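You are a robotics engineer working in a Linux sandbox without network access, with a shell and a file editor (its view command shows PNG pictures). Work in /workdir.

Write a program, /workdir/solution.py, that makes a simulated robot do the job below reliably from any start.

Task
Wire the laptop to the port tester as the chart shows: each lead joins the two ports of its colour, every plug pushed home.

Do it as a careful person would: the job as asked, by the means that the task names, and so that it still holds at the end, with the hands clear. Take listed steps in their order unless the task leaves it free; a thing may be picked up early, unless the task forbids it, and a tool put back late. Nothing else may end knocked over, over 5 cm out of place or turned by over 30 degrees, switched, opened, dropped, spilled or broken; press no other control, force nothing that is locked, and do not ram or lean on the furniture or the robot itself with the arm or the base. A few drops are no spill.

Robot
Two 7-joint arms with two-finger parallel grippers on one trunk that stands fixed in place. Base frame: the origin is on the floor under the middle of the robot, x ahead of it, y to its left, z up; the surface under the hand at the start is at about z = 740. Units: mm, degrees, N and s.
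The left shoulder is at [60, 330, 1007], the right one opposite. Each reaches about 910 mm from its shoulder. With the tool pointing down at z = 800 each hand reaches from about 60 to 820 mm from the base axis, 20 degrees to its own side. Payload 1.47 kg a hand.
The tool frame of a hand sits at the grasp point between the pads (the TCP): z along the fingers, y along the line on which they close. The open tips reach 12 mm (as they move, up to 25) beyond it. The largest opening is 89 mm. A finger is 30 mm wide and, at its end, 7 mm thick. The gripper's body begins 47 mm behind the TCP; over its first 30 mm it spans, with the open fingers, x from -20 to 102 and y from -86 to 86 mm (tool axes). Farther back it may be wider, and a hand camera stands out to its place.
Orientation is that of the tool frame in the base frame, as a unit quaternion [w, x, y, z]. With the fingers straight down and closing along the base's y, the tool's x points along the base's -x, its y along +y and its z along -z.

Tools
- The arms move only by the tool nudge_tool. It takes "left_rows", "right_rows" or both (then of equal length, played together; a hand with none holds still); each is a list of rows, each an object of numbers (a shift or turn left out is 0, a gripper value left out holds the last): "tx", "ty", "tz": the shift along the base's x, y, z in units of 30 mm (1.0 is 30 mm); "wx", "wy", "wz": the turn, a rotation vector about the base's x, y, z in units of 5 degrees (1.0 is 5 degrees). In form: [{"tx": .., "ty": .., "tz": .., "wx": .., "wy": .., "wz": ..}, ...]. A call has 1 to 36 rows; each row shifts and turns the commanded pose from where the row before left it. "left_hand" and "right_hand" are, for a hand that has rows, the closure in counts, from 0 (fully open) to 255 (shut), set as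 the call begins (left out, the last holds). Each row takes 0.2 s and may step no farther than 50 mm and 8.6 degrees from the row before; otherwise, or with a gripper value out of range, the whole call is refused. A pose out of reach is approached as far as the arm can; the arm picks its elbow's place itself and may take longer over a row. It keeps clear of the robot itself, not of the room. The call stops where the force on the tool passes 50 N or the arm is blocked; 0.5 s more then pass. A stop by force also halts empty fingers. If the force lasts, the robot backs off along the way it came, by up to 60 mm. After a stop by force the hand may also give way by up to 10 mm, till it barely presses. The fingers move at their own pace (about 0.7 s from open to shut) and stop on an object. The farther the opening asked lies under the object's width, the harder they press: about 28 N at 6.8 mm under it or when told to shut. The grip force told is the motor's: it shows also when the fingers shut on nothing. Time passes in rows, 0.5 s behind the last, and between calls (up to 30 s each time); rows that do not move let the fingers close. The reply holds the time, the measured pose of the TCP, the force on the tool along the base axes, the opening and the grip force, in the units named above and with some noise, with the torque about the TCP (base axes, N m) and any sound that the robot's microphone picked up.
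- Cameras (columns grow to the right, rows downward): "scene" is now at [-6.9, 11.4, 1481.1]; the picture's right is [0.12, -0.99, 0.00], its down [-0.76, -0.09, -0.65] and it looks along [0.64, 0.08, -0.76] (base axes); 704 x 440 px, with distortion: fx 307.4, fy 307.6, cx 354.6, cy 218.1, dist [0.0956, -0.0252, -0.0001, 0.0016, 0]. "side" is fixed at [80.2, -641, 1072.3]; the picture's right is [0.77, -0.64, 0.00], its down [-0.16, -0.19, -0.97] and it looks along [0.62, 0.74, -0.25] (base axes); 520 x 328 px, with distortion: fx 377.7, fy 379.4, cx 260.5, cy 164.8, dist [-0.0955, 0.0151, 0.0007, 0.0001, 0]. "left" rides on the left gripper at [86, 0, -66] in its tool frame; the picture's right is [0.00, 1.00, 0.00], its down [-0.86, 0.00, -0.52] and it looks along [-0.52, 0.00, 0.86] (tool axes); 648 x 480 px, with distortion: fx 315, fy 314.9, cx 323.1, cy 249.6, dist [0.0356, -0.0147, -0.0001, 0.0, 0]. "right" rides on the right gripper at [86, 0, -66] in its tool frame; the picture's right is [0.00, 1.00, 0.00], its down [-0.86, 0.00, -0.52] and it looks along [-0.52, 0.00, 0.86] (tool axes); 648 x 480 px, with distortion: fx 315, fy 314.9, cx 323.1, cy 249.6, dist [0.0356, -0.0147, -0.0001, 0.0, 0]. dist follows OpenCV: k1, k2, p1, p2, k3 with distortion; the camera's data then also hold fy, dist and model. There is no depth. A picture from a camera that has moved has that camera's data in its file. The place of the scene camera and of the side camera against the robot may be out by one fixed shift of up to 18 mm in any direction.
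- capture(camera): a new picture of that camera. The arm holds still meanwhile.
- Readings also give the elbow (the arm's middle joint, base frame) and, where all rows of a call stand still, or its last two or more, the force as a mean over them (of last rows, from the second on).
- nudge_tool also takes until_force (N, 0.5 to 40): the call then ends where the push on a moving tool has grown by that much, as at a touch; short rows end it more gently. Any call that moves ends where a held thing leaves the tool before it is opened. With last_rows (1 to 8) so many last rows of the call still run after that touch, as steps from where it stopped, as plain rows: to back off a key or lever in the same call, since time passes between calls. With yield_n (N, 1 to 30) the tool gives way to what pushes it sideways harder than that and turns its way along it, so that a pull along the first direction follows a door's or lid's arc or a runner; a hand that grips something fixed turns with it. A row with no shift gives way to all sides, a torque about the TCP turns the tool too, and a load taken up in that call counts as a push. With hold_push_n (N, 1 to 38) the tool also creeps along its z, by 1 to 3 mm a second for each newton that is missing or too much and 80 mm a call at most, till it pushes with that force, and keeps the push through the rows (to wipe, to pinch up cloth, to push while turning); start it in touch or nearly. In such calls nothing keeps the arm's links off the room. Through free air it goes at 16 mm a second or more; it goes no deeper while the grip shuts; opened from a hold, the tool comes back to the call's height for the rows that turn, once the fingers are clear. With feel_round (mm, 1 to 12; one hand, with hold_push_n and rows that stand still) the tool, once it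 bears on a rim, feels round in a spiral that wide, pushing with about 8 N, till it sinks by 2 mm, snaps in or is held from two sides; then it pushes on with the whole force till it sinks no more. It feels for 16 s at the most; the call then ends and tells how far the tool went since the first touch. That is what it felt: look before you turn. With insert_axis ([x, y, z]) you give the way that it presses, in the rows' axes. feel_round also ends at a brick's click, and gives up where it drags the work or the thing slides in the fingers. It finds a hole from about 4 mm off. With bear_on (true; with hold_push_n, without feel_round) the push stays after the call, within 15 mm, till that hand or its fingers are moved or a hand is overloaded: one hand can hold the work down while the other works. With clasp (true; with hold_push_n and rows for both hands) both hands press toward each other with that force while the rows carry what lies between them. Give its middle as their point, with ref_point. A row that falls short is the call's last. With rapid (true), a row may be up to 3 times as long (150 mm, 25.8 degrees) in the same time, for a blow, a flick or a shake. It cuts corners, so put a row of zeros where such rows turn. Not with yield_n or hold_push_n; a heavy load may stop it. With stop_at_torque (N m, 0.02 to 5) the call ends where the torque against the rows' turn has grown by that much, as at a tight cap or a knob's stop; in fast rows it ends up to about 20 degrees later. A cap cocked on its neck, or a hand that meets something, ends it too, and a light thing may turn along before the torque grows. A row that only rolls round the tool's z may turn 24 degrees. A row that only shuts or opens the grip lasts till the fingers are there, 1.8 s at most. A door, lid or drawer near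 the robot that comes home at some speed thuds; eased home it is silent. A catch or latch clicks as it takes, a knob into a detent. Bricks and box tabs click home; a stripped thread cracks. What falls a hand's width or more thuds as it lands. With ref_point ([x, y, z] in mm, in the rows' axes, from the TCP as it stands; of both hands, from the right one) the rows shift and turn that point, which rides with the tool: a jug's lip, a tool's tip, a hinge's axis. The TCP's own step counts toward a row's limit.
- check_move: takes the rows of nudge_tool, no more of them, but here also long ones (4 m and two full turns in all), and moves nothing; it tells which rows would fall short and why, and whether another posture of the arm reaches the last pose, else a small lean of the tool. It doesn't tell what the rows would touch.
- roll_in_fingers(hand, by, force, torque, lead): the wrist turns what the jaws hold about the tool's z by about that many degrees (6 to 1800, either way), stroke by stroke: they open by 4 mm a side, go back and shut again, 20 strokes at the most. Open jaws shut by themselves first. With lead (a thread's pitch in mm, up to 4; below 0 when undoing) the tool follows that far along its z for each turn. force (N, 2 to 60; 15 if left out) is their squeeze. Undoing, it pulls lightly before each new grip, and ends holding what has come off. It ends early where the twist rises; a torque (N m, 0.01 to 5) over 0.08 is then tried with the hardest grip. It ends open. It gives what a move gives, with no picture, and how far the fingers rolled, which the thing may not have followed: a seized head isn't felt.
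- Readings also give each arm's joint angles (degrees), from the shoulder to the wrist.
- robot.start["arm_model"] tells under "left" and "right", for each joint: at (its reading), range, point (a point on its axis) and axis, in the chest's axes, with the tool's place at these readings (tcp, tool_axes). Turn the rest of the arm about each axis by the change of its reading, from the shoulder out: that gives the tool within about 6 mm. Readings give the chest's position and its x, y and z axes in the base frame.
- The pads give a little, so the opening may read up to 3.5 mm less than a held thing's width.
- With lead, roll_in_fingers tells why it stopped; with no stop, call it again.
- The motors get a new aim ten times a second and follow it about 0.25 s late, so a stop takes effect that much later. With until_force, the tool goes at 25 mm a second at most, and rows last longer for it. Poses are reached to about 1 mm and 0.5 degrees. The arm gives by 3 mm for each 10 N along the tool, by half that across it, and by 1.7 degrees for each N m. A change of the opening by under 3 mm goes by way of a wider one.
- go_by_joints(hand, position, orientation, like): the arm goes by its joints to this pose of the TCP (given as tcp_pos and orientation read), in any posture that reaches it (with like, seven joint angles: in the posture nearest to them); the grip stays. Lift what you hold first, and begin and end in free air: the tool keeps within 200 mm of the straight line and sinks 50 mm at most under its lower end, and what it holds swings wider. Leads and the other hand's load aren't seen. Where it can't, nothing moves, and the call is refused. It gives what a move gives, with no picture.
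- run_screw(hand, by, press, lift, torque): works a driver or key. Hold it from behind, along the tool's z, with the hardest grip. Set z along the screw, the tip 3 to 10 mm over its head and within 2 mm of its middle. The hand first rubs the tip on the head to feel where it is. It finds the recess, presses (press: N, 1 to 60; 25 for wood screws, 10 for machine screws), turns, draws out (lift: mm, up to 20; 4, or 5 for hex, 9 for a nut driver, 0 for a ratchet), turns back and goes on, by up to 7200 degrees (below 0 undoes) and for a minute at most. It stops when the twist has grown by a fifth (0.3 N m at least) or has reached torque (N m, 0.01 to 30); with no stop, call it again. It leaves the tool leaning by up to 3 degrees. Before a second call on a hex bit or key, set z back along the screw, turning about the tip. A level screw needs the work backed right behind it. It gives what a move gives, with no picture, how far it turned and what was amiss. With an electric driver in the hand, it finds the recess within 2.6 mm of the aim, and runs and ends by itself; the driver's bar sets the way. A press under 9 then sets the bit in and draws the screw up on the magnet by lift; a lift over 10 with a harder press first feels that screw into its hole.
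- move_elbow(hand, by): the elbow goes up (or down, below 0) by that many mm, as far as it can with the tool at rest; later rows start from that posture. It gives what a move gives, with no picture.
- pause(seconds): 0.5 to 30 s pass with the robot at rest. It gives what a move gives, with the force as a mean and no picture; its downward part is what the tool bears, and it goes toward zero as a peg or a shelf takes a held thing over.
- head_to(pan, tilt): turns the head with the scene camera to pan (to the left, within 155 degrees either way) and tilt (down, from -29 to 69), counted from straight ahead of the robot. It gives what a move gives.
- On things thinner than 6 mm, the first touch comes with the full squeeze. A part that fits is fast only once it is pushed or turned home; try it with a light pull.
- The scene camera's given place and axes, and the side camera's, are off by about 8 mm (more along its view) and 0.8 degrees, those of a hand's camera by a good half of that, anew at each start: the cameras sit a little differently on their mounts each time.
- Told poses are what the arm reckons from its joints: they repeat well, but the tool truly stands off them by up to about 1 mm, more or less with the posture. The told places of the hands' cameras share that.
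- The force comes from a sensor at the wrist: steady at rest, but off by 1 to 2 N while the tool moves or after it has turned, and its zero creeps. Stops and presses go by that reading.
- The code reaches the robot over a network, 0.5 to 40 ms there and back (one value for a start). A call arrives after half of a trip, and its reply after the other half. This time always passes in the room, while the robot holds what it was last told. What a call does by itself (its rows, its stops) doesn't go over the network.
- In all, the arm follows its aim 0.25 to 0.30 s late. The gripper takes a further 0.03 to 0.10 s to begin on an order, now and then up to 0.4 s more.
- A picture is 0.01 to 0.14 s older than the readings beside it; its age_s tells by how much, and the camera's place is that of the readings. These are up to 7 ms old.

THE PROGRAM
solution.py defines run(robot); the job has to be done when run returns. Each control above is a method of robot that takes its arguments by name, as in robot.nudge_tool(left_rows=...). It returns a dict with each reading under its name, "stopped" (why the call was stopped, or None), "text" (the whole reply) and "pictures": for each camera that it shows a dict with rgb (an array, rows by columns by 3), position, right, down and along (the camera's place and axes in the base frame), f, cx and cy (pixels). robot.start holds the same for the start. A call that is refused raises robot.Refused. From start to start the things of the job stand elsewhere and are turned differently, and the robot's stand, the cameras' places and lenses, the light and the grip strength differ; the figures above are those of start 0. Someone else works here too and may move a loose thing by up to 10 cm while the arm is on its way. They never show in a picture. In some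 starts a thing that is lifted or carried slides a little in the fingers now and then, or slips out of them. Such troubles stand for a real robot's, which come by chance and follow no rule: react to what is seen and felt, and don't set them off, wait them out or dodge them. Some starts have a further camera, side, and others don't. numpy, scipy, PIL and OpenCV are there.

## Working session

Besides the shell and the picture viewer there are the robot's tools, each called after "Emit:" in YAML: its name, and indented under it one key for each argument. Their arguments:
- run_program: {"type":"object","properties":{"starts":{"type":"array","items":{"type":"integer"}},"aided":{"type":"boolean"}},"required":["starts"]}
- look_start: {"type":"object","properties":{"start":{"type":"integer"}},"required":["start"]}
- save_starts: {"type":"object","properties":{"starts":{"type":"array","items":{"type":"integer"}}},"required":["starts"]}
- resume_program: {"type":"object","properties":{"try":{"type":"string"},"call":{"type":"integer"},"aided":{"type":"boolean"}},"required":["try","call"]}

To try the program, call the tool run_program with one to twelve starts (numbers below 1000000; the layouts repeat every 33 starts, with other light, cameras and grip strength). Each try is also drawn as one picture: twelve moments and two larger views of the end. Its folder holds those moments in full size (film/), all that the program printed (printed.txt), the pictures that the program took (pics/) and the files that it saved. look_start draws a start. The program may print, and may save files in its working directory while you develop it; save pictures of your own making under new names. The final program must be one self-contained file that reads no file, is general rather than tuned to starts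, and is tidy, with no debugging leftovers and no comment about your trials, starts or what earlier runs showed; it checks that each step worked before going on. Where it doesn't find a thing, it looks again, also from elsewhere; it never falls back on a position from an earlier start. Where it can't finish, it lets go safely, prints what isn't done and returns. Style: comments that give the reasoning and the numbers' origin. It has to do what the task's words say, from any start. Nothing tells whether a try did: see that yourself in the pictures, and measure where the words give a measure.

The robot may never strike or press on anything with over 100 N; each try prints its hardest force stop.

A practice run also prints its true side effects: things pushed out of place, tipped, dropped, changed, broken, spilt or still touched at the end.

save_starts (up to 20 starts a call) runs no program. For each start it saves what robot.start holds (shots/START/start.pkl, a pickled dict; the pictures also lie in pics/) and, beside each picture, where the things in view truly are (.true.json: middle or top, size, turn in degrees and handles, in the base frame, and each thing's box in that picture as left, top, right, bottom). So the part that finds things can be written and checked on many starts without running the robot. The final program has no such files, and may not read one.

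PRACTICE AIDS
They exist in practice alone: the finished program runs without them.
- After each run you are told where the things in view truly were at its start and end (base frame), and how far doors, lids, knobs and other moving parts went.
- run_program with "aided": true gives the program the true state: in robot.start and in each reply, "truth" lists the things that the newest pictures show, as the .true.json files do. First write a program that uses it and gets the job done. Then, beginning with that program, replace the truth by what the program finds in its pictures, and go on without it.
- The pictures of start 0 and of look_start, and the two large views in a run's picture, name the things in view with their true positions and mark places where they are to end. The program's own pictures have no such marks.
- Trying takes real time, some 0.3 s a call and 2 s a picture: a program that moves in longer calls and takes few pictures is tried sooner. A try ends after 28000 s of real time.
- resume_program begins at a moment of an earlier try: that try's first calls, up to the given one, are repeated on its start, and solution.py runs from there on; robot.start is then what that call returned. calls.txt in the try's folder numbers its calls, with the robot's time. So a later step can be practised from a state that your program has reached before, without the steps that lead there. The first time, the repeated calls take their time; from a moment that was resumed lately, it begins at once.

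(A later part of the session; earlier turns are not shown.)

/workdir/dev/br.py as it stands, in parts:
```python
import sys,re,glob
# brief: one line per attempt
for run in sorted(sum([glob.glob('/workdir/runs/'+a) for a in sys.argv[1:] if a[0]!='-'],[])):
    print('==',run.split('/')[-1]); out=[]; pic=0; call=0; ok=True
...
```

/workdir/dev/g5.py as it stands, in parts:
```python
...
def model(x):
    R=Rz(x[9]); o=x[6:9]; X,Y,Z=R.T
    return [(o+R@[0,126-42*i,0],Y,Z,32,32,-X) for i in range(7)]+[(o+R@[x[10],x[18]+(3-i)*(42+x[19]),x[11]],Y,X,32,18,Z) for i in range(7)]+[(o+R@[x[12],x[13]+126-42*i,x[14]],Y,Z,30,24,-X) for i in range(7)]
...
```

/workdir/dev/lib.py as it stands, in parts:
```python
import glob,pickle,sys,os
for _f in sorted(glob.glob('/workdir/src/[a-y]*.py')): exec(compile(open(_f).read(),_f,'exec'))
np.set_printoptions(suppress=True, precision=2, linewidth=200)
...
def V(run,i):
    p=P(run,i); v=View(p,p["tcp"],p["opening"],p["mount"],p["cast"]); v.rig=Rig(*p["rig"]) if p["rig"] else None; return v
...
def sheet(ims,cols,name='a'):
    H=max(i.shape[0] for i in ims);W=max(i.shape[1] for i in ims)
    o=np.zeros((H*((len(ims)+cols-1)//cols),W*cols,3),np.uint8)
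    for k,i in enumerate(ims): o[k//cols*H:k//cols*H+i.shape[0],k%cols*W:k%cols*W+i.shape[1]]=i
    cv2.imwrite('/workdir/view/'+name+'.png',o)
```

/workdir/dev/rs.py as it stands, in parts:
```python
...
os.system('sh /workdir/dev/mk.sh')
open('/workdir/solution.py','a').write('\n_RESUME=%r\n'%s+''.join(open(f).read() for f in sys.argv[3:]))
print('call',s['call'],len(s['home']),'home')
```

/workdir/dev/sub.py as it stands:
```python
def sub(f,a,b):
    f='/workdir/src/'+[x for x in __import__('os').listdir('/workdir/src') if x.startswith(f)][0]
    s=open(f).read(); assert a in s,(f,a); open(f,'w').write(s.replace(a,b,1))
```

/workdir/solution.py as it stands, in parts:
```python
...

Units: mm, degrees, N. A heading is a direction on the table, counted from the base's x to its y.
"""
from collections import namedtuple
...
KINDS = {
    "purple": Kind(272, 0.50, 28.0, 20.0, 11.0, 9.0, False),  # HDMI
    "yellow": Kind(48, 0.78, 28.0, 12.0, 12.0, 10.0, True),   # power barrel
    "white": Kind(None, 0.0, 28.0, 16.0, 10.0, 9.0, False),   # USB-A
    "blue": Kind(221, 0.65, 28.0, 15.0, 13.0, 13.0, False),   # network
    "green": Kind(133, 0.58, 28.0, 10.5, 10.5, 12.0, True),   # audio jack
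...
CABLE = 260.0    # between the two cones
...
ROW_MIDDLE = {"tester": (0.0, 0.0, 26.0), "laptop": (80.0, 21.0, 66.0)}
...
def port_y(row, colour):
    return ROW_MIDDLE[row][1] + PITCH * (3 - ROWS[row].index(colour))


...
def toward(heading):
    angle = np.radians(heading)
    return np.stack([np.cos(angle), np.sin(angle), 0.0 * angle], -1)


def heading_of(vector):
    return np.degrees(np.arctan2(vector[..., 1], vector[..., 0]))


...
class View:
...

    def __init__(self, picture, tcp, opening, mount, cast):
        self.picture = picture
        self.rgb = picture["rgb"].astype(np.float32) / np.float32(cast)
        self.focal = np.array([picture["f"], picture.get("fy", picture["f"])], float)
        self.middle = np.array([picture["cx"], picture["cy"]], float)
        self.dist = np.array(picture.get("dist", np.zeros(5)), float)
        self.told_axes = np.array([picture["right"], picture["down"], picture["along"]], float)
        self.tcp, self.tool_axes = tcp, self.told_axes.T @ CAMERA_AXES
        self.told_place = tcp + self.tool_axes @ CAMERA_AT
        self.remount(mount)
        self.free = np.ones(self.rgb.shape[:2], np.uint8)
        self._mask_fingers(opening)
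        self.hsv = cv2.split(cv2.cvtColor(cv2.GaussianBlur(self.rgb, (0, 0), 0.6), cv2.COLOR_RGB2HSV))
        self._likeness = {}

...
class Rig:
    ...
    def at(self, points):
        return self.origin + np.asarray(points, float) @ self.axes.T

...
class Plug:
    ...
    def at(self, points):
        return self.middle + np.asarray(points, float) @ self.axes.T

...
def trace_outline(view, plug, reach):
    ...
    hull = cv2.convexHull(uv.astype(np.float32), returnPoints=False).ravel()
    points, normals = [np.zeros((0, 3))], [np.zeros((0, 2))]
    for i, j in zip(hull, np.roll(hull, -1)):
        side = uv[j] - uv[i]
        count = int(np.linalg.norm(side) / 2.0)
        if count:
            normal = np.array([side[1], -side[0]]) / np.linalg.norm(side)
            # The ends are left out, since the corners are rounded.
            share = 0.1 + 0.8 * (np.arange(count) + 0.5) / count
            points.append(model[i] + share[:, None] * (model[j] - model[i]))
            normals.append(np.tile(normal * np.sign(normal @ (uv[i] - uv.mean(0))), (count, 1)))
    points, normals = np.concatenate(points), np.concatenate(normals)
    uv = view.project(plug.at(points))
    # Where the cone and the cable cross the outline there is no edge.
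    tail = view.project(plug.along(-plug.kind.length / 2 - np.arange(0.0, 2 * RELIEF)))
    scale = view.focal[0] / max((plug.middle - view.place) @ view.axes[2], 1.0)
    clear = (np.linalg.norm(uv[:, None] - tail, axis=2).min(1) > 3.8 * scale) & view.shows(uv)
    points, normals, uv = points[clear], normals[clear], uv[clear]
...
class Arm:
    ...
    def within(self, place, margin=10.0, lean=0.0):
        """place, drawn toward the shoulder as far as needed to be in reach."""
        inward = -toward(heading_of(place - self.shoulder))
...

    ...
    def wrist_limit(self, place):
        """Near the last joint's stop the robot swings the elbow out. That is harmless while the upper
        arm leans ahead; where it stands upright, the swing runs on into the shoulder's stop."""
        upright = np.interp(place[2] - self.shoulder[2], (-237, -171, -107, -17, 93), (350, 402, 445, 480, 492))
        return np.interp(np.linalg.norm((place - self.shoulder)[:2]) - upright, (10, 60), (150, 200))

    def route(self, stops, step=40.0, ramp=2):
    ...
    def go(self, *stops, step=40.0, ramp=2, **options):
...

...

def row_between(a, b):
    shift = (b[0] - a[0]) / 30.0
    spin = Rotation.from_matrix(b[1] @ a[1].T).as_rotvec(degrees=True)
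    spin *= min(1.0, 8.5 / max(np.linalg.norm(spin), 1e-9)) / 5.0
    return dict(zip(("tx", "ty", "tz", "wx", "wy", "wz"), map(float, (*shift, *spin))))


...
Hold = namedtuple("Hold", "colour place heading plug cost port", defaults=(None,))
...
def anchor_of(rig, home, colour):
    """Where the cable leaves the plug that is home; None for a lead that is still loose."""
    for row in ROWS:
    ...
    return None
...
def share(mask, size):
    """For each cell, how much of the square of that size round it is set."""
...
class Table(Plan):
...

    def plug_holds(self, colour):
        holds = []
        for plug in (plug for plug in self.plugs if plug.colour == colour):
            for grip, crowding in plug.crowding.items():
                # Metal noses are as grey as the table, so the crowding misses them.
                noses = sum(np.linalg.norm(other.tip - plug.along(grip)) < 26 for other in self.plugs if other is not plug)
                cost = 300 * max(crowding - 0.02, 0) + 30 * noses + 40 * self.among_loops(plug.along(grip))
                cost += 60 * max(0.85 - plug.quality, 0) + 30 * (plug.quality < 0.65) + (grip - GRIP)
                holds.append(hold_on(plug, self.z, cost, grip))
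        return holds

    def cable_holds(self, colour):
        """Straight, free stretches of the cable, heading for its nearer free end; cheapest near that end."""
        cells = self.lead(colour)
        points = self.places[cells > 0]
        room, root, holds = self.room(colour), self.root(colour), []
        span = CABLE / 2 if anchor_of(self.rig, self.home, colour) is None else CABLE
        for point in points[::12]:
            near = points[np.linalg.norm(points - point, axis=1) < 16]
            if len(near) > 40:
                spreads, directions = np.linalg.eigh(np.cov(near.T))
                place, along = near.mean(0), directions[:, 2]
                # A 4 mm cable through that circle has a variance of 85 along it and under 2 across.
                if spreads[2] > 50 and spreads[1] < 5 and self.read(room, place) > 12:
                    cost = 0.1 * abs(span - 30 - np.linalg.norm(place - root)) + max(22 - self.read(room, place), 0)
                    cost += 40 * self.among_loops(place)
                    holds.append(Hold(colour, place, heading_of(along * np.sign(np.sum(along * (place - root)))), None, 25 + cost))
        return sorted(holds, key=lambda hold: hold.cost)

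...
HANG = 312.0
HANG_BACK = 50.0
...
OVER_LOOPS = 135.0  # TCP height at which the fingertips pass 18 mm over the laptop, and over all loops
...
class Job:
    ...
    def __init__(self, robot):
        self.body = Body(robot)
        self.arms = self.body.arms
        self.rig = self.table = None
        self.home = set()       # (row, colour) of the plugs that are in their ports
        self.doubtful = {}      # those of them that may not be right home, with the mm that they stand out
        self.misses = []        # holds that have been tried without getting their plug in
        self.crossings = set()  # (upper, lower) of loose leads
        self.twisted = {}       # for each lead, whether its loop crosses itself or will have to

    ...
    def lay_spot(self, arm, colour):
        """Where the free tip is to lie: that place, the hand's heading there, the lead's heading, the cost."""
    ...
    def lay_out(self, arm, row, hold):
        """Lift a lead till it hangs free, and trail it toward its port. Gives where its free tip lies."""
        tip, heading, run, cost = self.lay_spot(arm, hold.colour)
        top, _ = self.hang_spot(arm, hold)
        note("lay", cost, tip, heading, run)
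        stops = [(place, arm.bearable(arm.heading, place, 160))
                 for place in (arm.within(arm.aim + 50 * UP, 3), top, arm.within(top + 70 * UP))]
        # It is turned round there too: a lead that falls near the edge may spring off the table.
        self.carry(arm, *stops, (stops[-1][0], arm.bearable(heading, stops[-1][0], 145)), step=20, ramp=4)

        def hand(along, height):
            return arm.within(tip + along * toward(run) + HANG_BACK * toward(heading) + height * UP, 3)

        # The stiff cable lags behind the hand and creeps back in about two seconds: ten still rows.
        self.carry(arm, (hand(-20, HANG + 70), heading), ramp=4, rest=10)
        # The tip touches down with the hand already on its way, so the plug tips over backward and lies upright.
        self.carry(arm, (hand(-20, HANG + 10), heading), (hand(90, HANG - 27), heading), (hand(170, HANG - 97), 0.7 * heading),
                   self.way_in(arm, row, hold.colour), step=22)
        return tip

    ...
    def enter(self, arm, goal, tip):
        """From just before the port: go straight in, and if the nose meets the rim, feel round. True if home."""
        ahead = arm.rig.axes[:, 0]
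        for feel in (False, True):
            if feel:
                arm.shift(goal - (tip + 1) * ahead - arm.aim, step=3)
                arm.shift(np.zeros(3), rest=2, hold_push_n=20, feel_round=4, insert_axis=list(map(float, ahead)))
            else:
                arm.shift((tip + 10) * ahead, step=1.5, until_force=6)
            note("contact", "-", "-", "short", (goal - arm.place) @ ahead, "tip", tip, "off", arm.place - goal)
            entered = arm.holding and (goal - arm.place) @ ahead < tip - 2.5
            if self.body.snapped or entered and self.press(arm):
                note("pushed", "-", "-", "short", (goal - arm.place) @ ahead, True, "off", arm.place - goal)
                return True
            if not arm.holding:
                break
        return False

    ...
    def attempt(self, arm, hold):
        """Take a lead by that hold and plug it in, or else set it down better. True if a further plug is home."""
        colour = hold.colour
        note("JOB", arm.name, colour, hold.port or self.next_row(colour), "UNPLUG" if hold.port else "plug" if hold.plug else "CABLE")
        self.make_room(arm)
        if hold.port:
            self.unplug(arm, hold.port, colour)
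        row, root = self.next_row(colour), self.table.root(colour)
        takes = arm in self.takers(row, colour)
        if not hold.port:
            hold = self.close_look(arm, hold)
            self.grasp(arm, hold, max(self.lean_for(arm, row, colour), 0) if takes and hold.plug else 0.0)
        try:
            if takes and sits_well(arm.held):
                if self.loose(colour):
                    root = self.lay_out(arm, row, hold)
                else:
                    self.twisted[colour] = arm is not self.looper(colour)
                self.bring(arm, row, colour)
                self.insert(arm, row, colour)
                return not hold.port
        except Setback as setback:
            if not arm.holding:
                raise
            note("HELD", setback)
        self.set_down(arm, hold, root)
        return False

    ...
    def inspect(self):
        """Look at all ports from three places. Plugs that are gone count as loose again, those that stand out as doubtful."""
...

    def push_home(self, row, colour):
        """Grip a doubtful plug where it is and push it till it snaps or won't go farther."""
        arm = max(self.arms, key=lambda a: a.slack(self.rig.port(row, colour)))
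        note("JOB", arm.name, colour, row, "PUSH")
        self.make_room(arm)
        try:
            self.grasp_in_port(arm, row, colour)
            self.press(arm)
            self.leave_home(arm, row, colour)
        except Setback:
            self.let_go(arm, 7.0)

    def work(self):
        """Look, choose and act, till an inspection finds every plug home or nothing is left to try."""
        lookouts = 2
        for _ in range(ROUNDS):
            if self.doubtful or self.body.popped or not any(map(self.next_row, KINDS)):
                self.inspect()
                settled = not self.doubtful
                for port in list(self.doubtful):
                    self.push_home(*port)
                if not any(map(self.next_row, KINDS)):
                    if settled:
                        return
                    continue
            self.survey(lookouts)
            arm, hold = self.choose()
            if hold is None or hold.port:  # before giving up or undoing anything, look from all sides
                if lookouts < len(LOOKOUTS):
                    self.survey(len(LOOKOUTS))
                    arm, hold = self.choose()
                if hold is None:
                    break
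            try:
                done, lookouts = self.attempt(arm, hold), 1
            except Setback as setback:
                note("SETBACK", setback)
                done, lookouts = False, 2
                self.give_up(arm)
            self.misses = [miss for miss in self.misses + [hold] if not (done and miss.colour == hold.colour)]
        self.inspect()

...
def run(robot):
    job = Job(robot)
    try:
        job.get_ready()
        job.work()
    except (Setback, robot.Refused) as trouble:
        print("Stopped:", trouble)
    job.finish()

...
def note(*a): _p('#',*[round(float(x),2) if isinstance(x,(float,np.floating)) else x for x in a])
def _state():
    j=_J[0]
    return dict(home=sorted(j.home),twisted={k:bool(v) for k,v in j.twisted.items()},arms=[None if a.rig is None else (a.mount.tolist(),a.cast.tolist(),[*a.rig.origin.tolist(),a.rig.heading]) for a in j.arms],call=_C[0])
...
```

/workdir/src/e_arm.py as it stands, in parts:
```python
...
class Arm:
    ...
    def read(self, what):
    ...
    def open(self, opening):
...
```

Emit:
run_program:
  starts: [2,7,11,14,18,20,26,29]
  aided: true

```text
start 2: the program ran to its end; ended at 843 s after 421 calls; force stops 0; side effects: none; picture: runs/033_start2/film.png
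truly, at the start (base frame, mm): yellow lead middle [682.0, -410.0, 743.0]; yellow plug middle [832.0, -431.0, 746.0], turned -98.0 degrees; yellow plug middle [531.0, -390.0, 746.0], turned -98.0 degrees; blue lead middle [690.0, 350.0, 743.0]; blue plug middle [843.0, 351.0, 746.0], turned -89.0 degrees; blue plug middle [536.0, 346.0, 746.0], turned -89.0 degrees; purple lead middle [651.0, 90.0, 743.0]; purple plug middle [801.0, 107.0, 745.0], turned -83.0 degrees; purple plug middle [501.0, 69.0, 745.0], turned -83.0 degrees; red lead middle [608.0, -485.0, 743.0]; red plug middle [760.0, -488.0, 745.0], turned -91.0 degrees; red plug middle [457.0, -482.0, 745.0], turned -91.0 degrees; white lead middle [704.0, 256.0, 743.0]; white plug middle [852.0, 289.0, 745.0], turned -78.0 degrees; white plug middle [556.0, 225.0, 745.0], turned -78.0 degrees; orange lead middle [628.0, -334.0, 743.0]
truly, at the end (base frame, mm): yellow lead middle [563.0, 18.0, 770.0]; yellow plug middle [596.0, -27.0, 766.0], turned -90.0 degrees; yellow plug middle [677.0, 36.0, 806.0], turned 90.0 degrees; blue lead middle [570.0, -54.0, 768.0]; blue plug middle [598.0, -111.0, 766.0], turned -90.0 degrees; blue plug middle [678.0, -6.0, 806.0], turned 90.0 degrees; purple lead middle [569.0, 2.0, 795.0]; purple plug middle [676.0, -48.0, 807.0], turned -90.0 degrees; purple plug middle [596.0, 15.0, 766.0], turned 90.0 degrees; red lead middle [567.0, -122.0, 775.0]; red plug middle [676.0, -90.0, 806.0], turned -90.0 degrees; red plug middle [596.0, -195.0, 766.0], turned 90.0 degrees; white lead middle [565.0, -114.0, 769.0]; white plug middle [676.0, -132.0, 806.0], turned -90.0 degrees; white plug middle [596.0, -69.0, 766.0], turned 90.0 degrees; orange lead middle [568.0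, -224.0, 792.0]
All seven leads are wired, every plug home.

start 7: the program ran to its end; ended at 867 s after 415 calls; force stops 0; side effects: none; picture: runs/033_start7/film.png
truly, at the start (base frame, mm): yellow lead middle [691.0, -157.0, 743.0]; yellow plug middle [840.0, -188.0, 746.0], turned -102.0 degrees; yellow plug middle [543.0, -125.0, 746.0], turned -102.0 degrees; blue lead middle [672.0, 479.0, 743.0]; blue plug middle [818.0, 431.0, 746.0], turned -108.0 degrees; blue plug middle [526.0, 525.0, 746.0], turned -108.0 degrees; purple lead middle [662.0, 241.0, 743.0]; purple plug middle [814.0, 250.0, 745.0], turned -86.0 degrees; purple plug middle [512.0, 227.0, 745.0], turned -86.0 degrees; red lead middle [734.0, -362.0, 743.0]; red plug middle [886.0, -367.0, 745.0], turned -92.0 degrees; red plug middle [583.0, -358.0, 745.0], turned -92.0 degrees; white lead middle [625.0, 352.0, 743.0]; white plug middle [776.0, 361.0, 745.0], turned -87.0 degrees; white plug middle [474.0, 346.0, 745.0], turned -87.0 degrees; orange lead middle [586.0, -103.0, 743.0]
truly, at the end (base frame, mm): yellow lead middle [563.0, 169.0, 769.0]; yellow plug middle [597.0, 123.0, 766.0], turned -91.0 degrees; yellow plug middle [677.0, 186.0, 805.0], turned 90.0 degrees; blue lead middle [595.0, 75.0, 778.0]; blue plug middle [599.0, 39.0, 766.0], turned -90.0 degrees; blue plug middle [678.0, 144.0, 806.0], turned 90.0 degrees; purple lead middle [561.0, 124.0, 773.0]; purple plug middle [676.0, 102.0, 806.0], turned -90.0 degrees; purple plug middle [597.0, 165.0, 766.0], turned 90.0 degrees; red lead middle [568.0, 27.0, 772.0]; red plug middle [676.0, 60.0, 806.0], turned -90.0 degrees; red plug middle [596.0, -45.0, 766.0], turned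 90.0 degrees; white lead middle [566.0, 31.0, 768.0]; white plug middle [677.0, 18.0, 806.0], turned -90.0 degrees; white plug middle [597.0, 81.0, 766.0], turned 90.0 degrees; orange lead middle [564.0, -42.0, 770.0]
All seven leads are wired, every plug home.

start 11: the program ran to its end; ended at 929 s after 459 calls; force stops 0; side effects: none; picture: runs/033_start11/film.png
truly, at the start (base frame, mm): yellow lead middle [747.0, -369.0, 743.0]; yellow plug middle [894.0, -334.0, 746.0], turned -77.0 degrees; yellow plug middle [599.0, -404.0, 746.0], turned -77.0 degrees; blue lead middle [608.0, 315.0, 744.0]; blue plug middle [750.0, 255.0, 747.0], turned -118.0 degrees; blue plug middle [461.0, 355.0, 746.0], turned -104.0 degrees; purple lead middle [593.0, 150.0, 743.0]; purple plug middle [744.0, 145.0, 745.0], turned -91.0 degrees; purple plug middle [441.0, 152.0, 745.0], turned -91.0 degrees; red lead middle [678.0, -449.0, 743.0]; red plug middle [829.0, -446.0, 745.0], turned -89.0 degrees; red plug middle [526.0, -453.0, 745.0], turned -89.0 degrees; white lead middle [743.0, 291.0, 743.0]; white plug middle [892.0, 319.0, 745.0], turned -80.0 degrees; white plug middle [594.0, 266.0, 745.0], turned -80.0 degrees; orange lead middle [604.0, -308.0, 743.0]
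truly, at the end (base frame, mm): yellow lead middle [563.0, 18.0, 771.0]; yellow plug middle [596.0, -27.0, 766.0], turned 96.0 degrees; yellow plug middle [677.0, 36.0, 806.0], turned 84.0 degrees; blue lead middle [567.0, -52.0, 769.0]; blue plug middle [598.0, -111.0, 766.0], turned -90.0 degrees; blue plug middle [678.0, -6.0, 806.0], turned 90.0 degrees; purple lead middle [565.0, -26.0, 768.0]; purple plug middle [676.0, -48.0, 807.0], turned -89.0 degrees; purple plug middle [596.0, 15.0, 766.0], turned 90.0 degrees; red lead middle [568.0, -121.0, 773.0]; red plug middle [676.0, -90.0, 806.0], turned -90.0 degrees; red plug middle [596.0, -195.0, 766.0], turned 90.0 degrees; white lead middle [566.0, -112.0, 768.0]; white plug middle [677.0, -132.0, 806.0], turned -90.0 degrees; white plug middle [596.0, -69.0, 766.0], turned 90.0 degrees; orange lead middle [564.0, -215.0, 791.0]
All seven leads are wired, every plug home.

start 14: the program ran to its end; ended at 890 s after 448 calls; force stops 0; side effects: none; picture: runs/033_start14/film.png
truly, at the start (base frame, mm): yellow lead middle [671.0, -343.0, 743.0]; yellow plug middle [822.0, -354.0, 746.0], turned -94.0 degrees; yellow plug middle [520.0, -333.0, 746.0], turned -94.0 degrees; blue lead middle [747.0, 316.0, 744.0]; blue plug middle [893.0, 268.0, 746.0], turned -105.0 degrees; blue plug middle [603.0, 368.0, 746.0], turned -110.0 degrees; purple lead middle [652.0, 204.0, 743.0]; purple plug middle [804.0, 203.0, 745.0], turned -90.0 degrees; purple plug middle [501.0, 202.0, 745.0], turned -90.0 degrees; red lead middle [598.0, -384.0, 743.0]; red plug middle [749.0, -393.0, 745.0], turned -93.0 degrees; red plug middle [447.0, -375.0, 745.0], turned -93.0 degrees;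 white lead middle [732.0, 336.0, 743.0]; white plug middle [874.0, 383.0, 745.0], turned -76.0 degrees; white plug middle [585.0, 311.0, 745.0], turned -91.0 degrees; orange lead middle [694.0, -267.0, 743.0]
truly, at the end (base frame, mm): yellow lead middle [562.0, 119.0, 771.0]; yellow plug middle [597.0, 73.0, 766.0], turned -90.0 degrees; yellow plug middle [677.0, 136.0, 806.0], turned 90.0 degrees; blue lead middle [595.0, 23.0, 777.0]; blue plug middle [597.0, -12.0, 767.0], turned -89.0 degrees; blue plug middle [678.0, 94.0, 806.0], turned 90.0 degrees; purple lead middle [569.0, 102.0, 792.0]; purple plug middle [676.0, 52.0, 806.0], turned -90.0 degrees; purple plug middle [596.0, 115.0, 766.0], turned 90.0 degrees; red lead middle [569.0, -22.0, 771.0]; red plug middle [677.0, 10.0, 806.0], turned -90.0 degrees; red plug middle [596.0, -95.0, 767.0], turned 90.0 degrees; white lead middle [566.0, -16.0, 769.0]; white plug middle [676.0, -32.0, 806.0], turned -90.0 degrees; white plug middle [596.0, 31.0, 766.0], turned 90.0 degrees; orange lead middle [564.0, -89.0, 771.0]
All seven leads are wired, every plug home.

start 18: the program ran to its end; ended at 927 s after 457 calls; force stops 0; side effects: none; picture: runs/033_start18/film.png
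truly, at the start (base frame, mm): yellow lead middle [744.0, -264.0, 743.0]; yellow plug middle [895.0, -256.0, 746.0], turned -87.0 degrees; yellow plug middle [592.0, -272.0, 746.0], turned -87.0 degrees; blue lead middle [694.0, 419.0, 743.0]; blue plug middle [847.0, 437.0, 746.0], turned -83.0 degrees; blue plug middle [542.0, 399.0, 746.0], turned -83.0 degrees; purple lead middle [632.0, 179.0, 743.0]; purple plug middle [782.0, 197.0, 745.0], turned -83.0 degrees; purple plug middle [482.0, 158.0, 745.0], turned -83.0 degrees; red lead middle [598.0, -400.0, 743.0]; red plug middle [750.0, -398.0, 745.0], turned -89.0 degrees; red plug middle [447.0, -402.0, 745.0], turned -89.0 degrees; white lead middle [633.0, 363.0, 743.0]; white plug middle [784.0, 363.0, 745.0], turned -90.0 degrees; white plug middle [481.0, 365.0, 745.0], turned -90.0 degrees; orange lead middle [632.0, -220.0, 743.0]
truly, at the end (base frame, mm): yellow lead middle [590.0, 67.0, 787.0]; yellow plug middle [597.0, 73.0, 766.0], turned -90.0 degrees; yellow plug middle [677.0, 135.0, 806.0], turned 92.0 degrees; blue lead middle [568.0, 58.0, 771.0]; blue plug middle [678.0, 94.0, 806.0], turned 90.0 degrees; blue plug middle [598.0, -11.0, 766.0], turned -90.0 degrees; purple lead middle [565.0, 71.0, 767.0]; purple plug middle [676.0, 52.0, 806.0], turned -90.0 degrees; purple plug middle [596.0, 115.0, 766.0], turned 90.0 degrees; red lead middle [566.0, -23.0, 776.0]; red plug middle [676.0, 10.0, 807.0], turned -90.0 degrees; red plug middle [596.0, -95.0, 766.0], turned 90.0 degrees; white lead middle [574.0, 23.0, 776.0]; white plug middle [676.0, -32.0, 806.0], turned -90.0 degrees; white plug middle [596.0, 31.0, 766.0], turned 90.0 degrees; orange lead middle [570.0, -125.0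, 774.0]
All seven leads are wired, every plug home.

start 20: the program ran to its end; ended at 852 s after 405 calls; force stops 0; side effects: none; picture: runs/033_start20/film.png
truly, at the start (base frame, mm): yellow lead middle [696.0, -360.0, 743.0]; yellow plug middle [840.0, -313.0, 746.0], turned -72.0 degrees; yellow plug middle [552.0, -406.0, 746.0], turned -73.0 degrees; blue lead middle [600.0, 340.0, 743.0]; blue plug middle [753.0, 323.0, 746.0], turned -96.0 degrees; blue plug middle [447.0, 354.0, 746.0], turned -96.0 degrees; purple lead middle [620.0, 187.0, 743.0]; purple plug middle [770.0, 165.0, 745.0], turned -98.0 degrees; purple plug middle [470.0, 206.0, 745.0], turned -98.0 degrees; red lead middle [617.0, -414.0, 743.0]; red plug middle [769.0, -415.0, 745.0], turned -90.0 degrees; red plug middle [466.0, -414.0, 745.0], turned -90.0 degrees; white lead middle [738.0, 258.0, 743.0]; white plug middle [890.0, 260.0, 745.0], turned -90.0 degrees; white plug middle [587.0, 258.0, 745.0], turned -90.0 degrees; orange lead middle [595.0, -223.0, 743.0]
truly, at the end (base frame, mm): yellow lead middle [565.0, 68.0, 767.0]; yellow plug middle [597.0, 23.0, 766.0], turned -90.0 degrees; yellow plug middle [677.0, 86.0, 806.0], turned 90.0 degrees; blue lead middle [567.0, 2.0, 767.0]; blue plug middle [599.0, -61.0, 766.0], turned -90.0 degrees; blue plug middle [678.0, 44.0, 806.0], turned 90.0 degrees; purple lead middle [568.0, 52.0, 796.0]; purple plug middle [676.0, 2.0, 807.0], turned -90.0 degrees; purple plug middle [596.0, 65.0, 766.0], turned 90.0 degrees; red lead middle [568.0, -101.0, 786.0]; red plug middle [677.0, -40.0, 806.0], turned -90.0 degrees; red plug middle [596.0, -145.0, 766.0], turned 90.0 degrees;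 white lead middle [563.0, -62.0, 776.0]; white plug middle [676.0, -82.0, 807.0], turned -90.0 degrees; white plug middle [596.0, -19.0, 766.0], turned 90.0 degrees; orange lead middle [565.0, -166.0, 802.0]
All seven leads are wired, every plug home.

start 26: the program ran to its end; ended at 873 s after 433 calls; force stops 0; side effects: none; picture: runs/033_start26/film.png
truly, at the start (base frame, mm): yellow lead middle [733.0, -382.0, 743.0]; yellow plug middle [882.0, -407.0, 746.0], turned -99.0 degrees; yellow plug middle [583.0, -358.0, 746.0], turned -99.0 degrees; blue lead middle [614.0, 276.0, 743.0]; blue plug middle [767.0, 280.0, 746.0], turned -88.0 degrees; blue plug middle [461.0, 269.0, 746.0], turned -88.0 degrees; purple lead middle [660.0, 131.0, 743.0]; purple plug middle [811.0, 115.0, 745.0], turned -95.0 degrees; purple plug middle [509.0, 143.0, 745.0], turned -95.0 degrees; red lead middle [668.0, -464.0, 743.0]; red plug middle [813.0, -418.0, 745.0], turned -72.0 degrees; red plug middle [524.0, -510.0, 745.0], turned -72.0 degrees; white lead middle [704.0, 210.0, 743.0]; white plug middle [855.0, 217.0, 745.0], turned -88.0 degrees; white plug middle [552.0, 206.0, 745.0], turned -88.0 degrees; orange lead middle [690.0, -313.0, 743.0]
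truly, at the end (base frame, mm): yellow lead middle [563.0, 19.0, 769.0]; yellow plug middle [596.0, -27.0, 766.0], turned -90.0 degrees; yellow plug middle [677.0, 36.0, 806.0], turned 90.0 degrees; blue lead middle [568.0, -51.0, 774.0]; blue plug middle [678.0, -6.0, 806.0], turned 90.0 degrees; blue plug middle [598.0, -111.0, 766.0], turned -90.0 degrees; purple lead middle [565.0, -23.0, 767.0]; purple plug middle [676.0, -48.0, 806.0], turned -90.0 degrees; purple plug middle [596.0, 15.0, 766.0], turned 90.0 degrees; red lead middle [569.0, -152.0, 786.0]; red plug middle [676.0, -90.0, 806.0], turned -90.0 degrees; red plug middle [596.0, -195.0, 766.0], turned 90.0 degrees; white lead middle [562.0, -110.0, 774.0]; white plug middle [596.0, -69.0, 766.0], turned -90.0 degrees; white plug middle [676.0, -132.0, 806.0], turned 90.0 degrees; orange lead middle [567.0, -222.0, 792.0]
All seven leads are wired, every plug home.

start 29: the program ran to its end; ended at 830 s after 421 calls; force stops 0; side effects: none; picture: runs/033_start29/film.png
truly, at the start (base frame, mm): yellow lead middle [591.0, -225.0, 743.0]; yellow plug middle [735.0, -269.0, 746.0], turned -105.0 degrees; yellow plug middle [450.0, -168.0, 746.0], turned -115.0 degrees; blue lead middle [705.0, 380.0, 744.0]; blue plug middle [851.0, 335.0, 746.0], turned -109.0 degrees; blue plug middle [555.0, 401.0, 746.0], turned -92.0 degrees; purple lead middle [631.0, 194.0, 743.0]; purple plug middle [783.0, 192.0, 745.0], turned -90.0 degrees; purple plug middle [480.0, 192.0, 745.0], turned -90.0 degrees; red lead middle [631.0, -388.0, 743.0]; red plug middle [782.0, -406.0, 745.0], turned -97.0 degrees; red plug middle [481.0, -369.0, 745.0], turned -97.0 degrees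; white lead middle [717.0, 367.0, 743.0]; white plug middle [866.0, 386.0, 745.0], turned -89.0 degrees; white plug middle [567.0, 355.0, 745.0], turned -93.0 degrees; orange lead middle [670.0, -285.0, 743.0]
truly, at the end (base frame, mm): yellow lead middle [563.0, 118.0, 769.0]; yellow plug middle [597.0, 73.0, 766.0], turned -89.0 degrees; yellow plug middle [677.0, 136.0, 806.0], turned 90.0 degrees; blue lead middle [565.0, 50.0, 769.0]; blue plug middle [598.0, -11.0, 766.0], turned -90.0 degrees; blue plug middle [679.0, 94.0, 806.0], turned 90.0 degrees; purple lead middle [569.0, 101.0, 797.0]; purple plug middle [676.0, 52.0, 807.0], turned -90.0 degrees; purple plug middle [596.0, 115.0, 766.0], turned 90.0 degrees; red lead middle [580.0, -18.0, 777.0]; red plug middle [676.0, 10.0, 806.0], turned -90.0 degrees; red plug middle [596.0, -95.0, 766.0], turned 90.0 degrees; white lead middle [563.0, -18.0, 773.0]; white plug middle [676.0, -32.0, 806.0], turned -90.0 degrees; white plug middle [596.0, 31.0, 767.0], turned 90.0 degrees; orange lead middle [570.0, -126.0, 780.0]
All seven leads are wired, every plug home.
```

```bash
cd /workdir && python dev/br.py '033_*' | sed -E 's/ \| ok [lr] [a-z]+ [LT]/./g' | cut -c1-300
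```

```text
== 033_start11

p18 c43 r yellow L z0.7 r-0/0 q0.98 t0.02 w12.0 l4 lay4 DROP [  20. -258.  400.] THUD@c58 SETBACK lost on the way
p24 c65 r yellow L z0.0 r-1/0 q0.97 t0.12 w11.5 l4 lay4 h(1.4,3)MOVED in6 s-2.2
p29 c88 r yellow T z0.6 r-1/-0 q0.94 t-0.43 w12.0 DROP [-66.  76. 127.] THUD@c101 SETBACK lost on the way
p35 c108 r yellow T CABLE t0.4 w3.1 SETDOWN
p39 c125 r yellow T z0.5 r-2/0 q0.98 t-0.31 w12.0 DROP [-82.  66. 135.] THUD@c138 SETBACK lost on the way...........
p100 c393 l green L z1.1 r-1/0 q1.00 t-1.11 w10.7 SETDOWN
p104 c409 r green L z0.0 r-0/-0 q1.00 t0.0 w10.7 lay16 h(1.4,0)MOVED in7 s-0.2
p109 c433 r green T z0.0 r-1/0 q0.98 t0.1 w10.7 h(1.6,1)MOVED in8 s-1.4
== 033_start14

p18 c43 r green L z1.0 r-0/-0 q0.95 t-0.81 w10.8 lay1 DROP [-109.   84.  320.] THUD@c59 SETBACK lost on the way..
p36 c115 l blue L z0.0 r2/1 q0.97 t-0.12 w15.2 lay15 DROP [  1. 376.  50.] SETBACK lost on the way
p42 c135 r yellow L z0.0 r-1/0 q0.92 t-0.0 w12.0 SETDOWN.
p51 c175 r yellow T z0.0 r-0/-0 q0.93 t-0.0 w12.0 SETDOWN...........
== 033_start18
..
p28 c87 l blue L z0.0 r-1/1 q0.97 t0.1 w15.1 lay1 DROP [  9. 315. 398.] THUD@c102 SETBACK lost on the way
p34 c109 l blue L z1.2 r-4/-0 q0.89 t-1.43 w13.2 SETDOWN DROP [-90. 177.  69.] SETBACK lost on the way..
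p50 c175 l white T z0.0 r0/-3 q1.00 t0.0 w16.1 lay15 h(1.4,-0)MOVED in5 s-1.6...
p70 c264 r orange T z1.2 r-1/-0 q0.90 t-1.18 w13.2 lay16 DROP [ -15. -334.  392.] THUD@c279 SETBACK lost on the way..
p86 c330 l green L z0.0 r-0/0 q1.00 t0.1 w10.8 SETDOWN..
p100 c390 r yellow L z0.0 r-0/0 q0.93 t-0.3 w12.0 SETDOWN..
== 033_start2
.........
p63 c248 r white L z0.0 r-0/2 q0.91 t-0.1 w16.0 DROP [-94. 102. 140.] SETBACK lost on the way
p69 c268 r white L z0.0 r-4/13 q0.91 t-0.2 w10.5 SETDOWN
p73 c288 r white L z5.4 r-2/46 q0.90 t0.38 w10.0 SETDOWN.....
== 033_start20

p18 c43 r green L z0.9 r-0/-0 q0.98 t-0.77 w10.7 lay1 DROP [-106.  111.  402.] THUD@c56 SETBACK lost on the way......
p54 c194 r orange T z1.1 r-0/0 q0.95 t-1.09 w13.2 lay20 DROP [ -91. -432.  336.] THUD@c210 SETBACK lost on the way........
== 033_start26
....
p38 c132 l blue L z0.2 r-0/1 q0.96 t-0.36 w15.2 lay17 DROP [ 31. 384. 402.] THUD@c145 SETBACK lost on the way....
p64 c243 l white T z0.0 r-0/-1 q1.00 t-0.3 w15.9 lay9 DROP [ 23. 322. 402.] THUD@c256 SETBACK lost on the way
p70 c263 r red T z0.0 r-0/1 q0.92 t-0.2 w15.9 lay16 h(1.4,-3)MOVED in4 s-1.2...
p90 c352 r white T GONE
p96 c366 l white T z1.6 r3/-31 q0.71 t0.67 w10.0 SETDOWN..
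== 033_start29
....
p38 c131 l white T z0.0 r-0/-0 q1.00 t0.3 w16.1 lay19 DROP [-12. 364. 163.] THUD@c144 SETBACK lost on the way
p44 c151 r purple T z0.3 r-0/0 q0.98 t-0.21 w19.9 lay16 DROP [-125.  203.   68.] SETBACK lost on the way....
p70 c261 l green L z0.0 r-1/0 q0.99 t0.5 w10.8 SETDOWN
p74 c277 r green L z0.0 r-1/0 q0.98 t-0.1 w10.8 lay15 h(1.4,1)MOVED in8 s-1.8..
p89 c345 r white L z0.0 r-1/-3 q0.87 t-0.0 w16.1 h(2.0,-1)MOVED in4 s-1.8..
== 033_start7

p18 c43 l green L z0.1 r-1/0 q0.99 t0.36 w10.8 l8 lay4 DROP [-13. 278. 394.] THUD@c58 SETBACK lost on the way
p24 c65 r orange T z0.0 r-1/0 q0.98 t-0.03 w13.2 lay0 h(1.6,5)MOVED in0 in10 s-2.5.
p34 c111 l yellow L z0.1 r-1/0 q0.99 t0.19 w11.6 lay3 h(1.0,4) in3 DROP [ 55. 147.  85.] JAM 17 56.96 s-5.0.
p44 c159 l blue L z0.1 r-1/1 q0.97 t-0.03 w15.3 lay9 DROP [-76. 483.  70.] SETBACK lost on the way.......
p85 c336 l red L z0.4 r-3/6 q0.95 t-0.06 w16.0 h(1.6,4)MOVED in2 in10 s-1.2..
```

```bash
cd /workdir && cat > /tmp/a.py <<'E'
exec(open('/workdir/dev/lib.py').read())
run='033_start29'; n=len(glob.glob(f'runs/{run}/p*.pkl'))
a=[cv2.resize(V(run,i).picture['rgb'][:300,60:590,::-1],None,fx=1.3,fy=1.3,interpolation=cv2.INTER_CUBIC) for i in (n-2,n)]
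s=cv2.imread('start0/pics/000_scene.png'); print(s.shape)
t=cv2.imread('start0/pics/000_side.png')
sheet(a+[cv2.resize(s,(689,430)),cv2.resize(t,(689,430))],2)
E
python /tmp/a.py
```

```text
(440, 704, 3)
```

View /workdir/view/a.png

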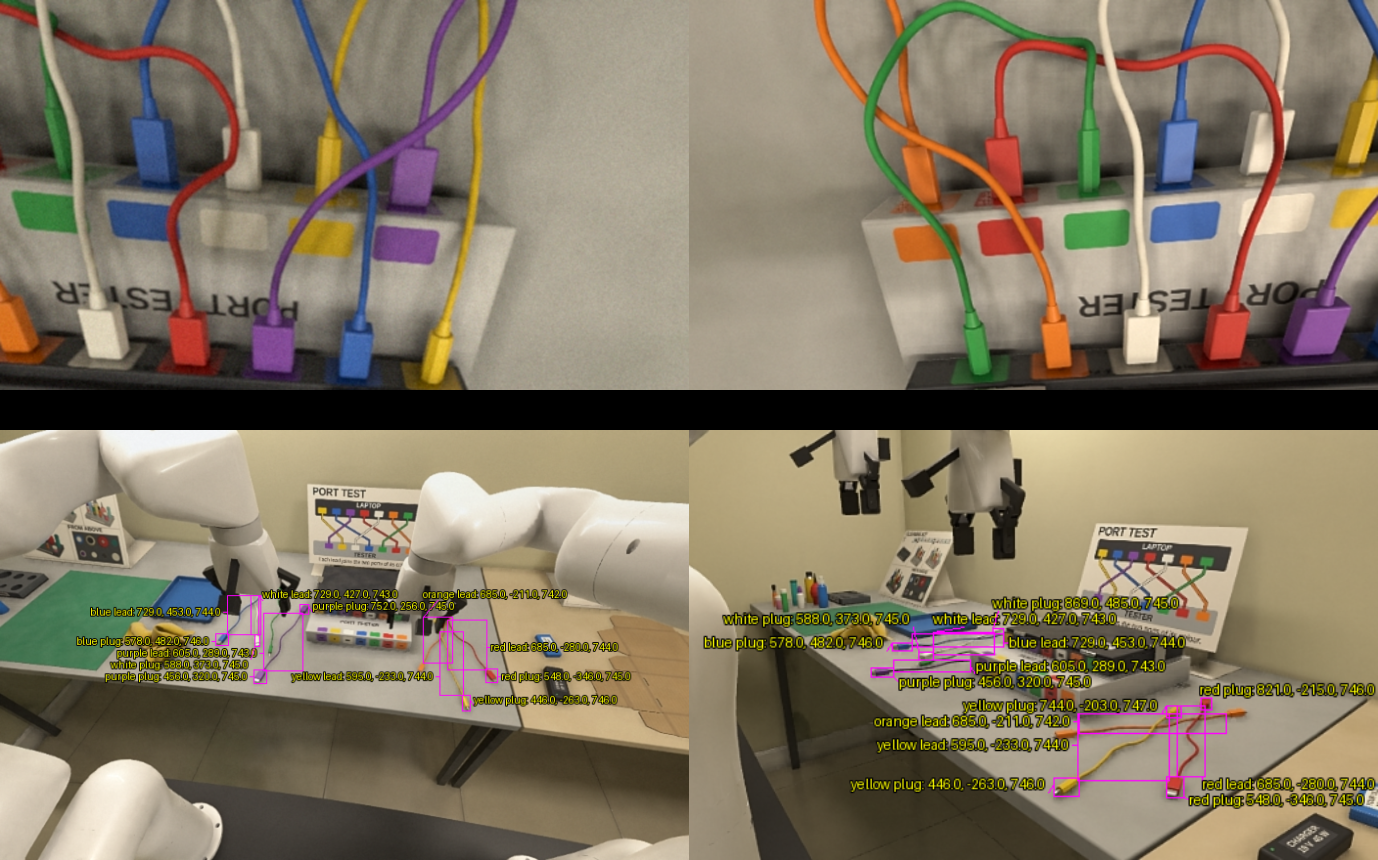

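```bash
cd /workdir && cat > /tmp/e.py <<'E'
exec(open('/workdir/dev/sub.py').read())
sub('a','''
Units: mm, degrees, N.''','''
The hand cameras are first calibrated on the coloured patches round the ports. Then, for each lead,
a hand takes one plug from above, lifts the lead clear of the others, trails it onto free table and
plugs in; the other plug is picked up from where it came to lie and goes into the other row. The two
ends of a lead are alike, so either may go into either row. A grasp is checked by the fingers'
opening, a plug by its snap, and all ports by pictures at the end.

Units: mm, degrees, N.''')
sub('g','''        self.misses = []  ''','''        self.pushed = []        # ports whose plugs have been given a further push
        self.misses = []  ''')
sub('g','''    def push_home(self, row, colour):
        """Grip a doubtful plug where it is and push it till it snaps or won't go farther."""
''','''    def to_push(self):
        """The doubtful ports. Three pushes are enough: each visit among the loops can pull another plug."""
        return [port for port in self.doubtful if self.pushed.count(port) < 3]

    def push_home(self, row, colour):
        """Grip a doubtful plug where it is and push it till it snaps or won't go farther."""
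        self.pushed.append((row, colour))
''')
sub('g','''            if self.doubtful or self.body.popped or not any(map(self.next_row, KINDS)):
                self.inspect()
                settled = not self.doubtful
                for port in list(self.doubtful):
                    self.push_home(*port)
                if not any(map(self.next_row, KINDS)):
                    if settled:''','''            if self.to_push() or self.body.popped or not any(map(self.next_row, KINDS)):
                self.inspect()
                ports = self.to_push()
                for port in ports:
                    self.push_home(*port)
                if not any(map(self.next_row, KINDS)):
                    if not ports:''')
sub('g','''        tip, heading, run, cost = self.lay_spot(arm, hold.colour)''','''        tip, heading, run, _ = self.lay_spot(arm, hold.colour)''')
sub('g','''note("lay", cost, tip''','''note("lay", self.lay_spot(arm, hold.colour)[-1], tip''')
sub('g','''        except Setback as setback:
            if not arm.holding:
                raise
            note("HELD", setback)''','''        except Setback:
            if not arm.holding:
                raise
            note("HELD", _why())''')
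sub('g','''            except Setback as setback:
                note("SETBACK", setback)''','''            except Setback:
                note("SETBACK", _why())''')
sub('z','''def _state():''','''import sys
def _why(): return sys.exc_info()[1]
def _state():''')
sub('g','''    except (Setback, robot.Refused) as trouble:
''','''    except Exception as trouble:  # whatever it is, the hands still have to let go and get clear
''')
sub('f','''    def plug_holds(self, colour):
        holds = []''','''    def plug_holds(self, colour):
        """The grips on the plugs of a colour. Each thing that is likely to spoil a grasp costs about 30:
        a cable across a finger's landing place (a tenth of its area), a metal nose there, loops, a poor fit.
        """
        holds = []''')
sub('f','''        """Straight, free stretches of the cable, heading for its nearer free end; cheapest near that end."""''',
'''        """Straight, free stretches of the cable, heading for its nearer free end; cheapest near that end.

        They cost 25 at least, since they only serve to drag a plug to where it can be taken.
        """''')
sub('f','''        span = CABLE / 2 if anchor_of(self.rig, self.home, colour) is None else CABLE
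''','''        # Moving the first third of a plugged-in cable would only kink it.
        least, span = (0.0, CABLE / 2) if anchor_of(self.rig, self.home, colour) is None else (CABLE / 3, CABLE)
''')
sub('f','''            if len(near) > 40:''','''            if len(near) > 40 and np.linalg.norm(point - root) >= least:''')
sub('d','''            share = 0.1 + 0.8 * (np.arange(count) + 0.5) / count
            points.append(model[i] + share[:, None] * (model[j] - model[i]))''','''            parts = 0.1 + 0.8 * (np.arange(count) + 0.5) / count
            points.append(model[i] + parts[:, None] * (model[j] - model[i]))''')
sub('e','''def row_between(a, b):
''','''def row_between(a, b):
    """The row from one pose to the next, in nudge_tool's units and within its limit of 8.6 degrees."""
''')
sub('e','''        arm leans ahead; where it stands upright, the swing runs on into the shoulder's stop."""''','''        arm leans ahead; where it stands upright, the swing runs on into the shoulder's stop.

        The table, from the link lengths in arm_model, gives the TCP's distance at which it is upright.
        """''')
sub('g','''        """From just before the port: go straight in, and if the nose meets the rim, feel round. True if home."""''',
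'''        """From just before the port: go straight in, and if the nose meets the rim, feel round. True if home.

        6 N is well over the sensor's 2 N of error, and too little to shift the plug in the fingers.
        The nose has found the port if that push comes only when it is 2.5 mm past the face.
        """''')
E
python /tmp/e.py; cat > dev/final.py <<'E'
import glob,re,ast
s=''.join(open(f).read() for f in sorted(glob.glob('/workdir/src/[a-y]*.py')))
s=''.join(l for l in s.splitlines(True) if not re.match(r'\s*(note|trace)\(',l))
s=re.sub(r'\n{4,}','\n\n\n',s).rstrip()+'\n'
open('/workdir/solution.py','w').write(s)
t=ast.parse(s)
loads={n.id for n in ast.walk(t) if isinstance(n,ast.Name) and isinstance(n.ctx,ast.Load)}|{n.attr for n in ast.walk(t) if isinstance(n,ast.Attribute) and isinstance(n.ctx,ast.Load)}
for n in ast.walk(t):
    if isinstance(n,(ast.FunctionDef,ast.ClassDef)) and n.name not in loads and n.name not in('run','__init__'): print('unused def',n.name)
    if isinstance(n,ast.Attribute) and isinstance(n.ctx,ast.Store) and n.attr not in loads: print('unused attr',n.attr)
    if isinstance(n,ast.Name) and isinstance(n.ctx,ast.Store) and n.id.isupper() and n.id not in loads: print('unused const',n.id)
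    if isinstance(n,ast.FunctionDef):
        L={m.id for m in ast.walk(n) if isinstance(m,ast.Name) and isinstance(m.ctx,ast.Load)}
        for v in {m.id for m in ast.walk(n) if isinstance(m,ast.Name) and isinstance(m.ctx,ast.Store)}|{a.arg for a in n.args.args}:
            if v not in L and v not in('_','self'): print('unused var',n.name,v)
print(len(s.splitlines()),'lines, longest',max(map(len,s.splitlines())), 'over 125:',sum(len(l)>125 for l in s.splitlines()))
E
python dev/final.py; grep -n -E 'note\(|trace\(|_why|open\(|pickle|truth' solution.py; awk 'length>125{print NR": "$0}' solution.py
```

```text
1688 lines, longest 137 over 125: 12
704:    def open(self, opening):
1323:            arm.open(width + 8)
1342:        arm.open(arm.opening + wider)
260:         poses = pose + np.stack(np.meshgrid(*[np.unique(step * np.arange(-count, count + 1)) for step in steps]), -1).reshape(-1, 4)
1000:                     holds.append(Hold(colour, place, heading_of(along * np.sign(np.sum(along * (place - root)))), None, 25 + cost))
1117:         arm.go((rig.at((-110, y, z)), arm.heading), (rig.at((-110, y, FINGER_REACH + 16)), arm.side * max(abs(arm.heading), 30)))
1368:         cost += 2 * np.maximum(self.rig.local(ends)[..., 0] + 50, 0) + 60 * (table.among_loops(places) | table.among_loops(ends))
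1372:         cost += 0.05 * abs(headings - arm.heading) + 0.3 * np.maximum(spare, 0) + 1000 * (spare < 0) * (not self.loose(colour))
1376:         cost += sum(15 * (np.linalg.norm(ends - miss.place, axis=2) < 80) for miss in self.misses if miss.colour == colour and miss.plug)
1379:         cost += 1000 * ~arm.reaches(places, headings, 15, 150) + 30 * ~np.any([a.reaches(ends, headings, 10, 150) for a in takers], 0)
1450:             top = self.rig.at((300 - STRIP, np.copysign(np.clip(abs(y), 235, 400), y), HANG + 20)) + HANG_BACK * toward(hold.heading)
1468:         self.carry(arm, (hand(-20, HANG + 10), heading), (hand(90, HANG - 27), heading), (hand(170, HANG - 97), 0.7 * heading),
1483:         place = arm.rig.at((ROW_MIDDLE[row][0] - 55, port_y(row, colour) + aside, OVER_LOOPS - (13 if row == "tester" else 5)))
1499:             stops = [(arm.aim + 20 * UP, arm.heading), (arm.within(lifted), arm.heading), (arm.within(via), 0.4 * arm.heading)]
1610:         """Look at all ports from three places. Plugs that are gone count as loose again, those that stand out as doubtful."""
```

```bash
cd /workdir && cat > /tmp/e.py <<'E'
exec(open('/workdir/dev/sub.py').read())
sub('c','''        poses = pose + np.stack(np.meshgrid(*[np.unique(step * np.arange(-count, count + 1)) for step in steps]), -1).reshape(-1, 4)''',
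'''        grid = np.meshgrid(*[np.unique(step * np.arange(-count, count + 1)) for step in steps])
        poses = pose + np.stack(grid, -1).reshape(-1, 4)''')
sub('f','''                    holds.append(Hold(colour, place, heading_of(along * np.sign(np.sum(along * (place - root)))), None, 25 + cost))''',
'''                    outward = along * np.sign(along @ (place - root))
                    holds.append(Hold(colour, place, heading_of(outward), None, 25 + cost))''')
sub('g','''        arm.go((rig.at((-110, y, z)), arm.heading), (rig.at''','''        arm.go((rig.at((-110, y, z)), arm.heading),
               (rig.at''')
sub('g',''' + 50, 0) + 60 * (table.among''',''' + 50, 0)
        cost += 60 * (table.among''')
sub('g',''' + 1000 * (spare < 0)''','''
        cost += 1000 * (spare < 0)''')
sub('g',''' < 80) for miss in self.misses''',''' < 80)
                    for miss in self.misses''')
sub('g','''15, 150) + 30 * ~np.any''','''15, 150)
        cost += 30 * ~np.any''')
sub('g',''', HANG + 20)) + HANG_BACK * toward(hold.heading)''',''', HANG + 20))
            top += HANG_BACK * toward(hold.heading)''')
sub('g''',''' (hand(170, HANG - 97), 0.7 * heading),
                   self.way_in''','''
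                   (hand(170, HANG - 97), 0.7 * heading), self.way_in''')
sub('g','''        place = arm.rig.at((ROW_MIDDLE[row][0] - 55, port_y(row, colour) + aside, OVER_LOOPS - (13 if row == "tester" else 5)))''',
'''        height = OVER_LOOPS - (13 if row == "tester" else 5)  # a little lower gives the arm more reach
        place = arm.rig.at((ROW_MIDDLE[row][0] - 55, port_y(row, colour) + aside, height))''')
sub('g''',''' (arm.within(via), 0.4 * arm.heading)]''','''
                     (arm.within(via), 0.4 * arm.heading)]''')
sub('g','''Look at all ports from three places. Plugs that are gone count as loose again, those that stand out as doubtful.''','''Look at all ports from three places. A plug that is gone is loose again, one that stands out doubtful.''')
E
python /tmp/e.py; python dev/final.py; cp solution.py dev/final_a.py; cp -r src dev/src_034
```

```text
1698 lines, longest 125 over 125: 0
```

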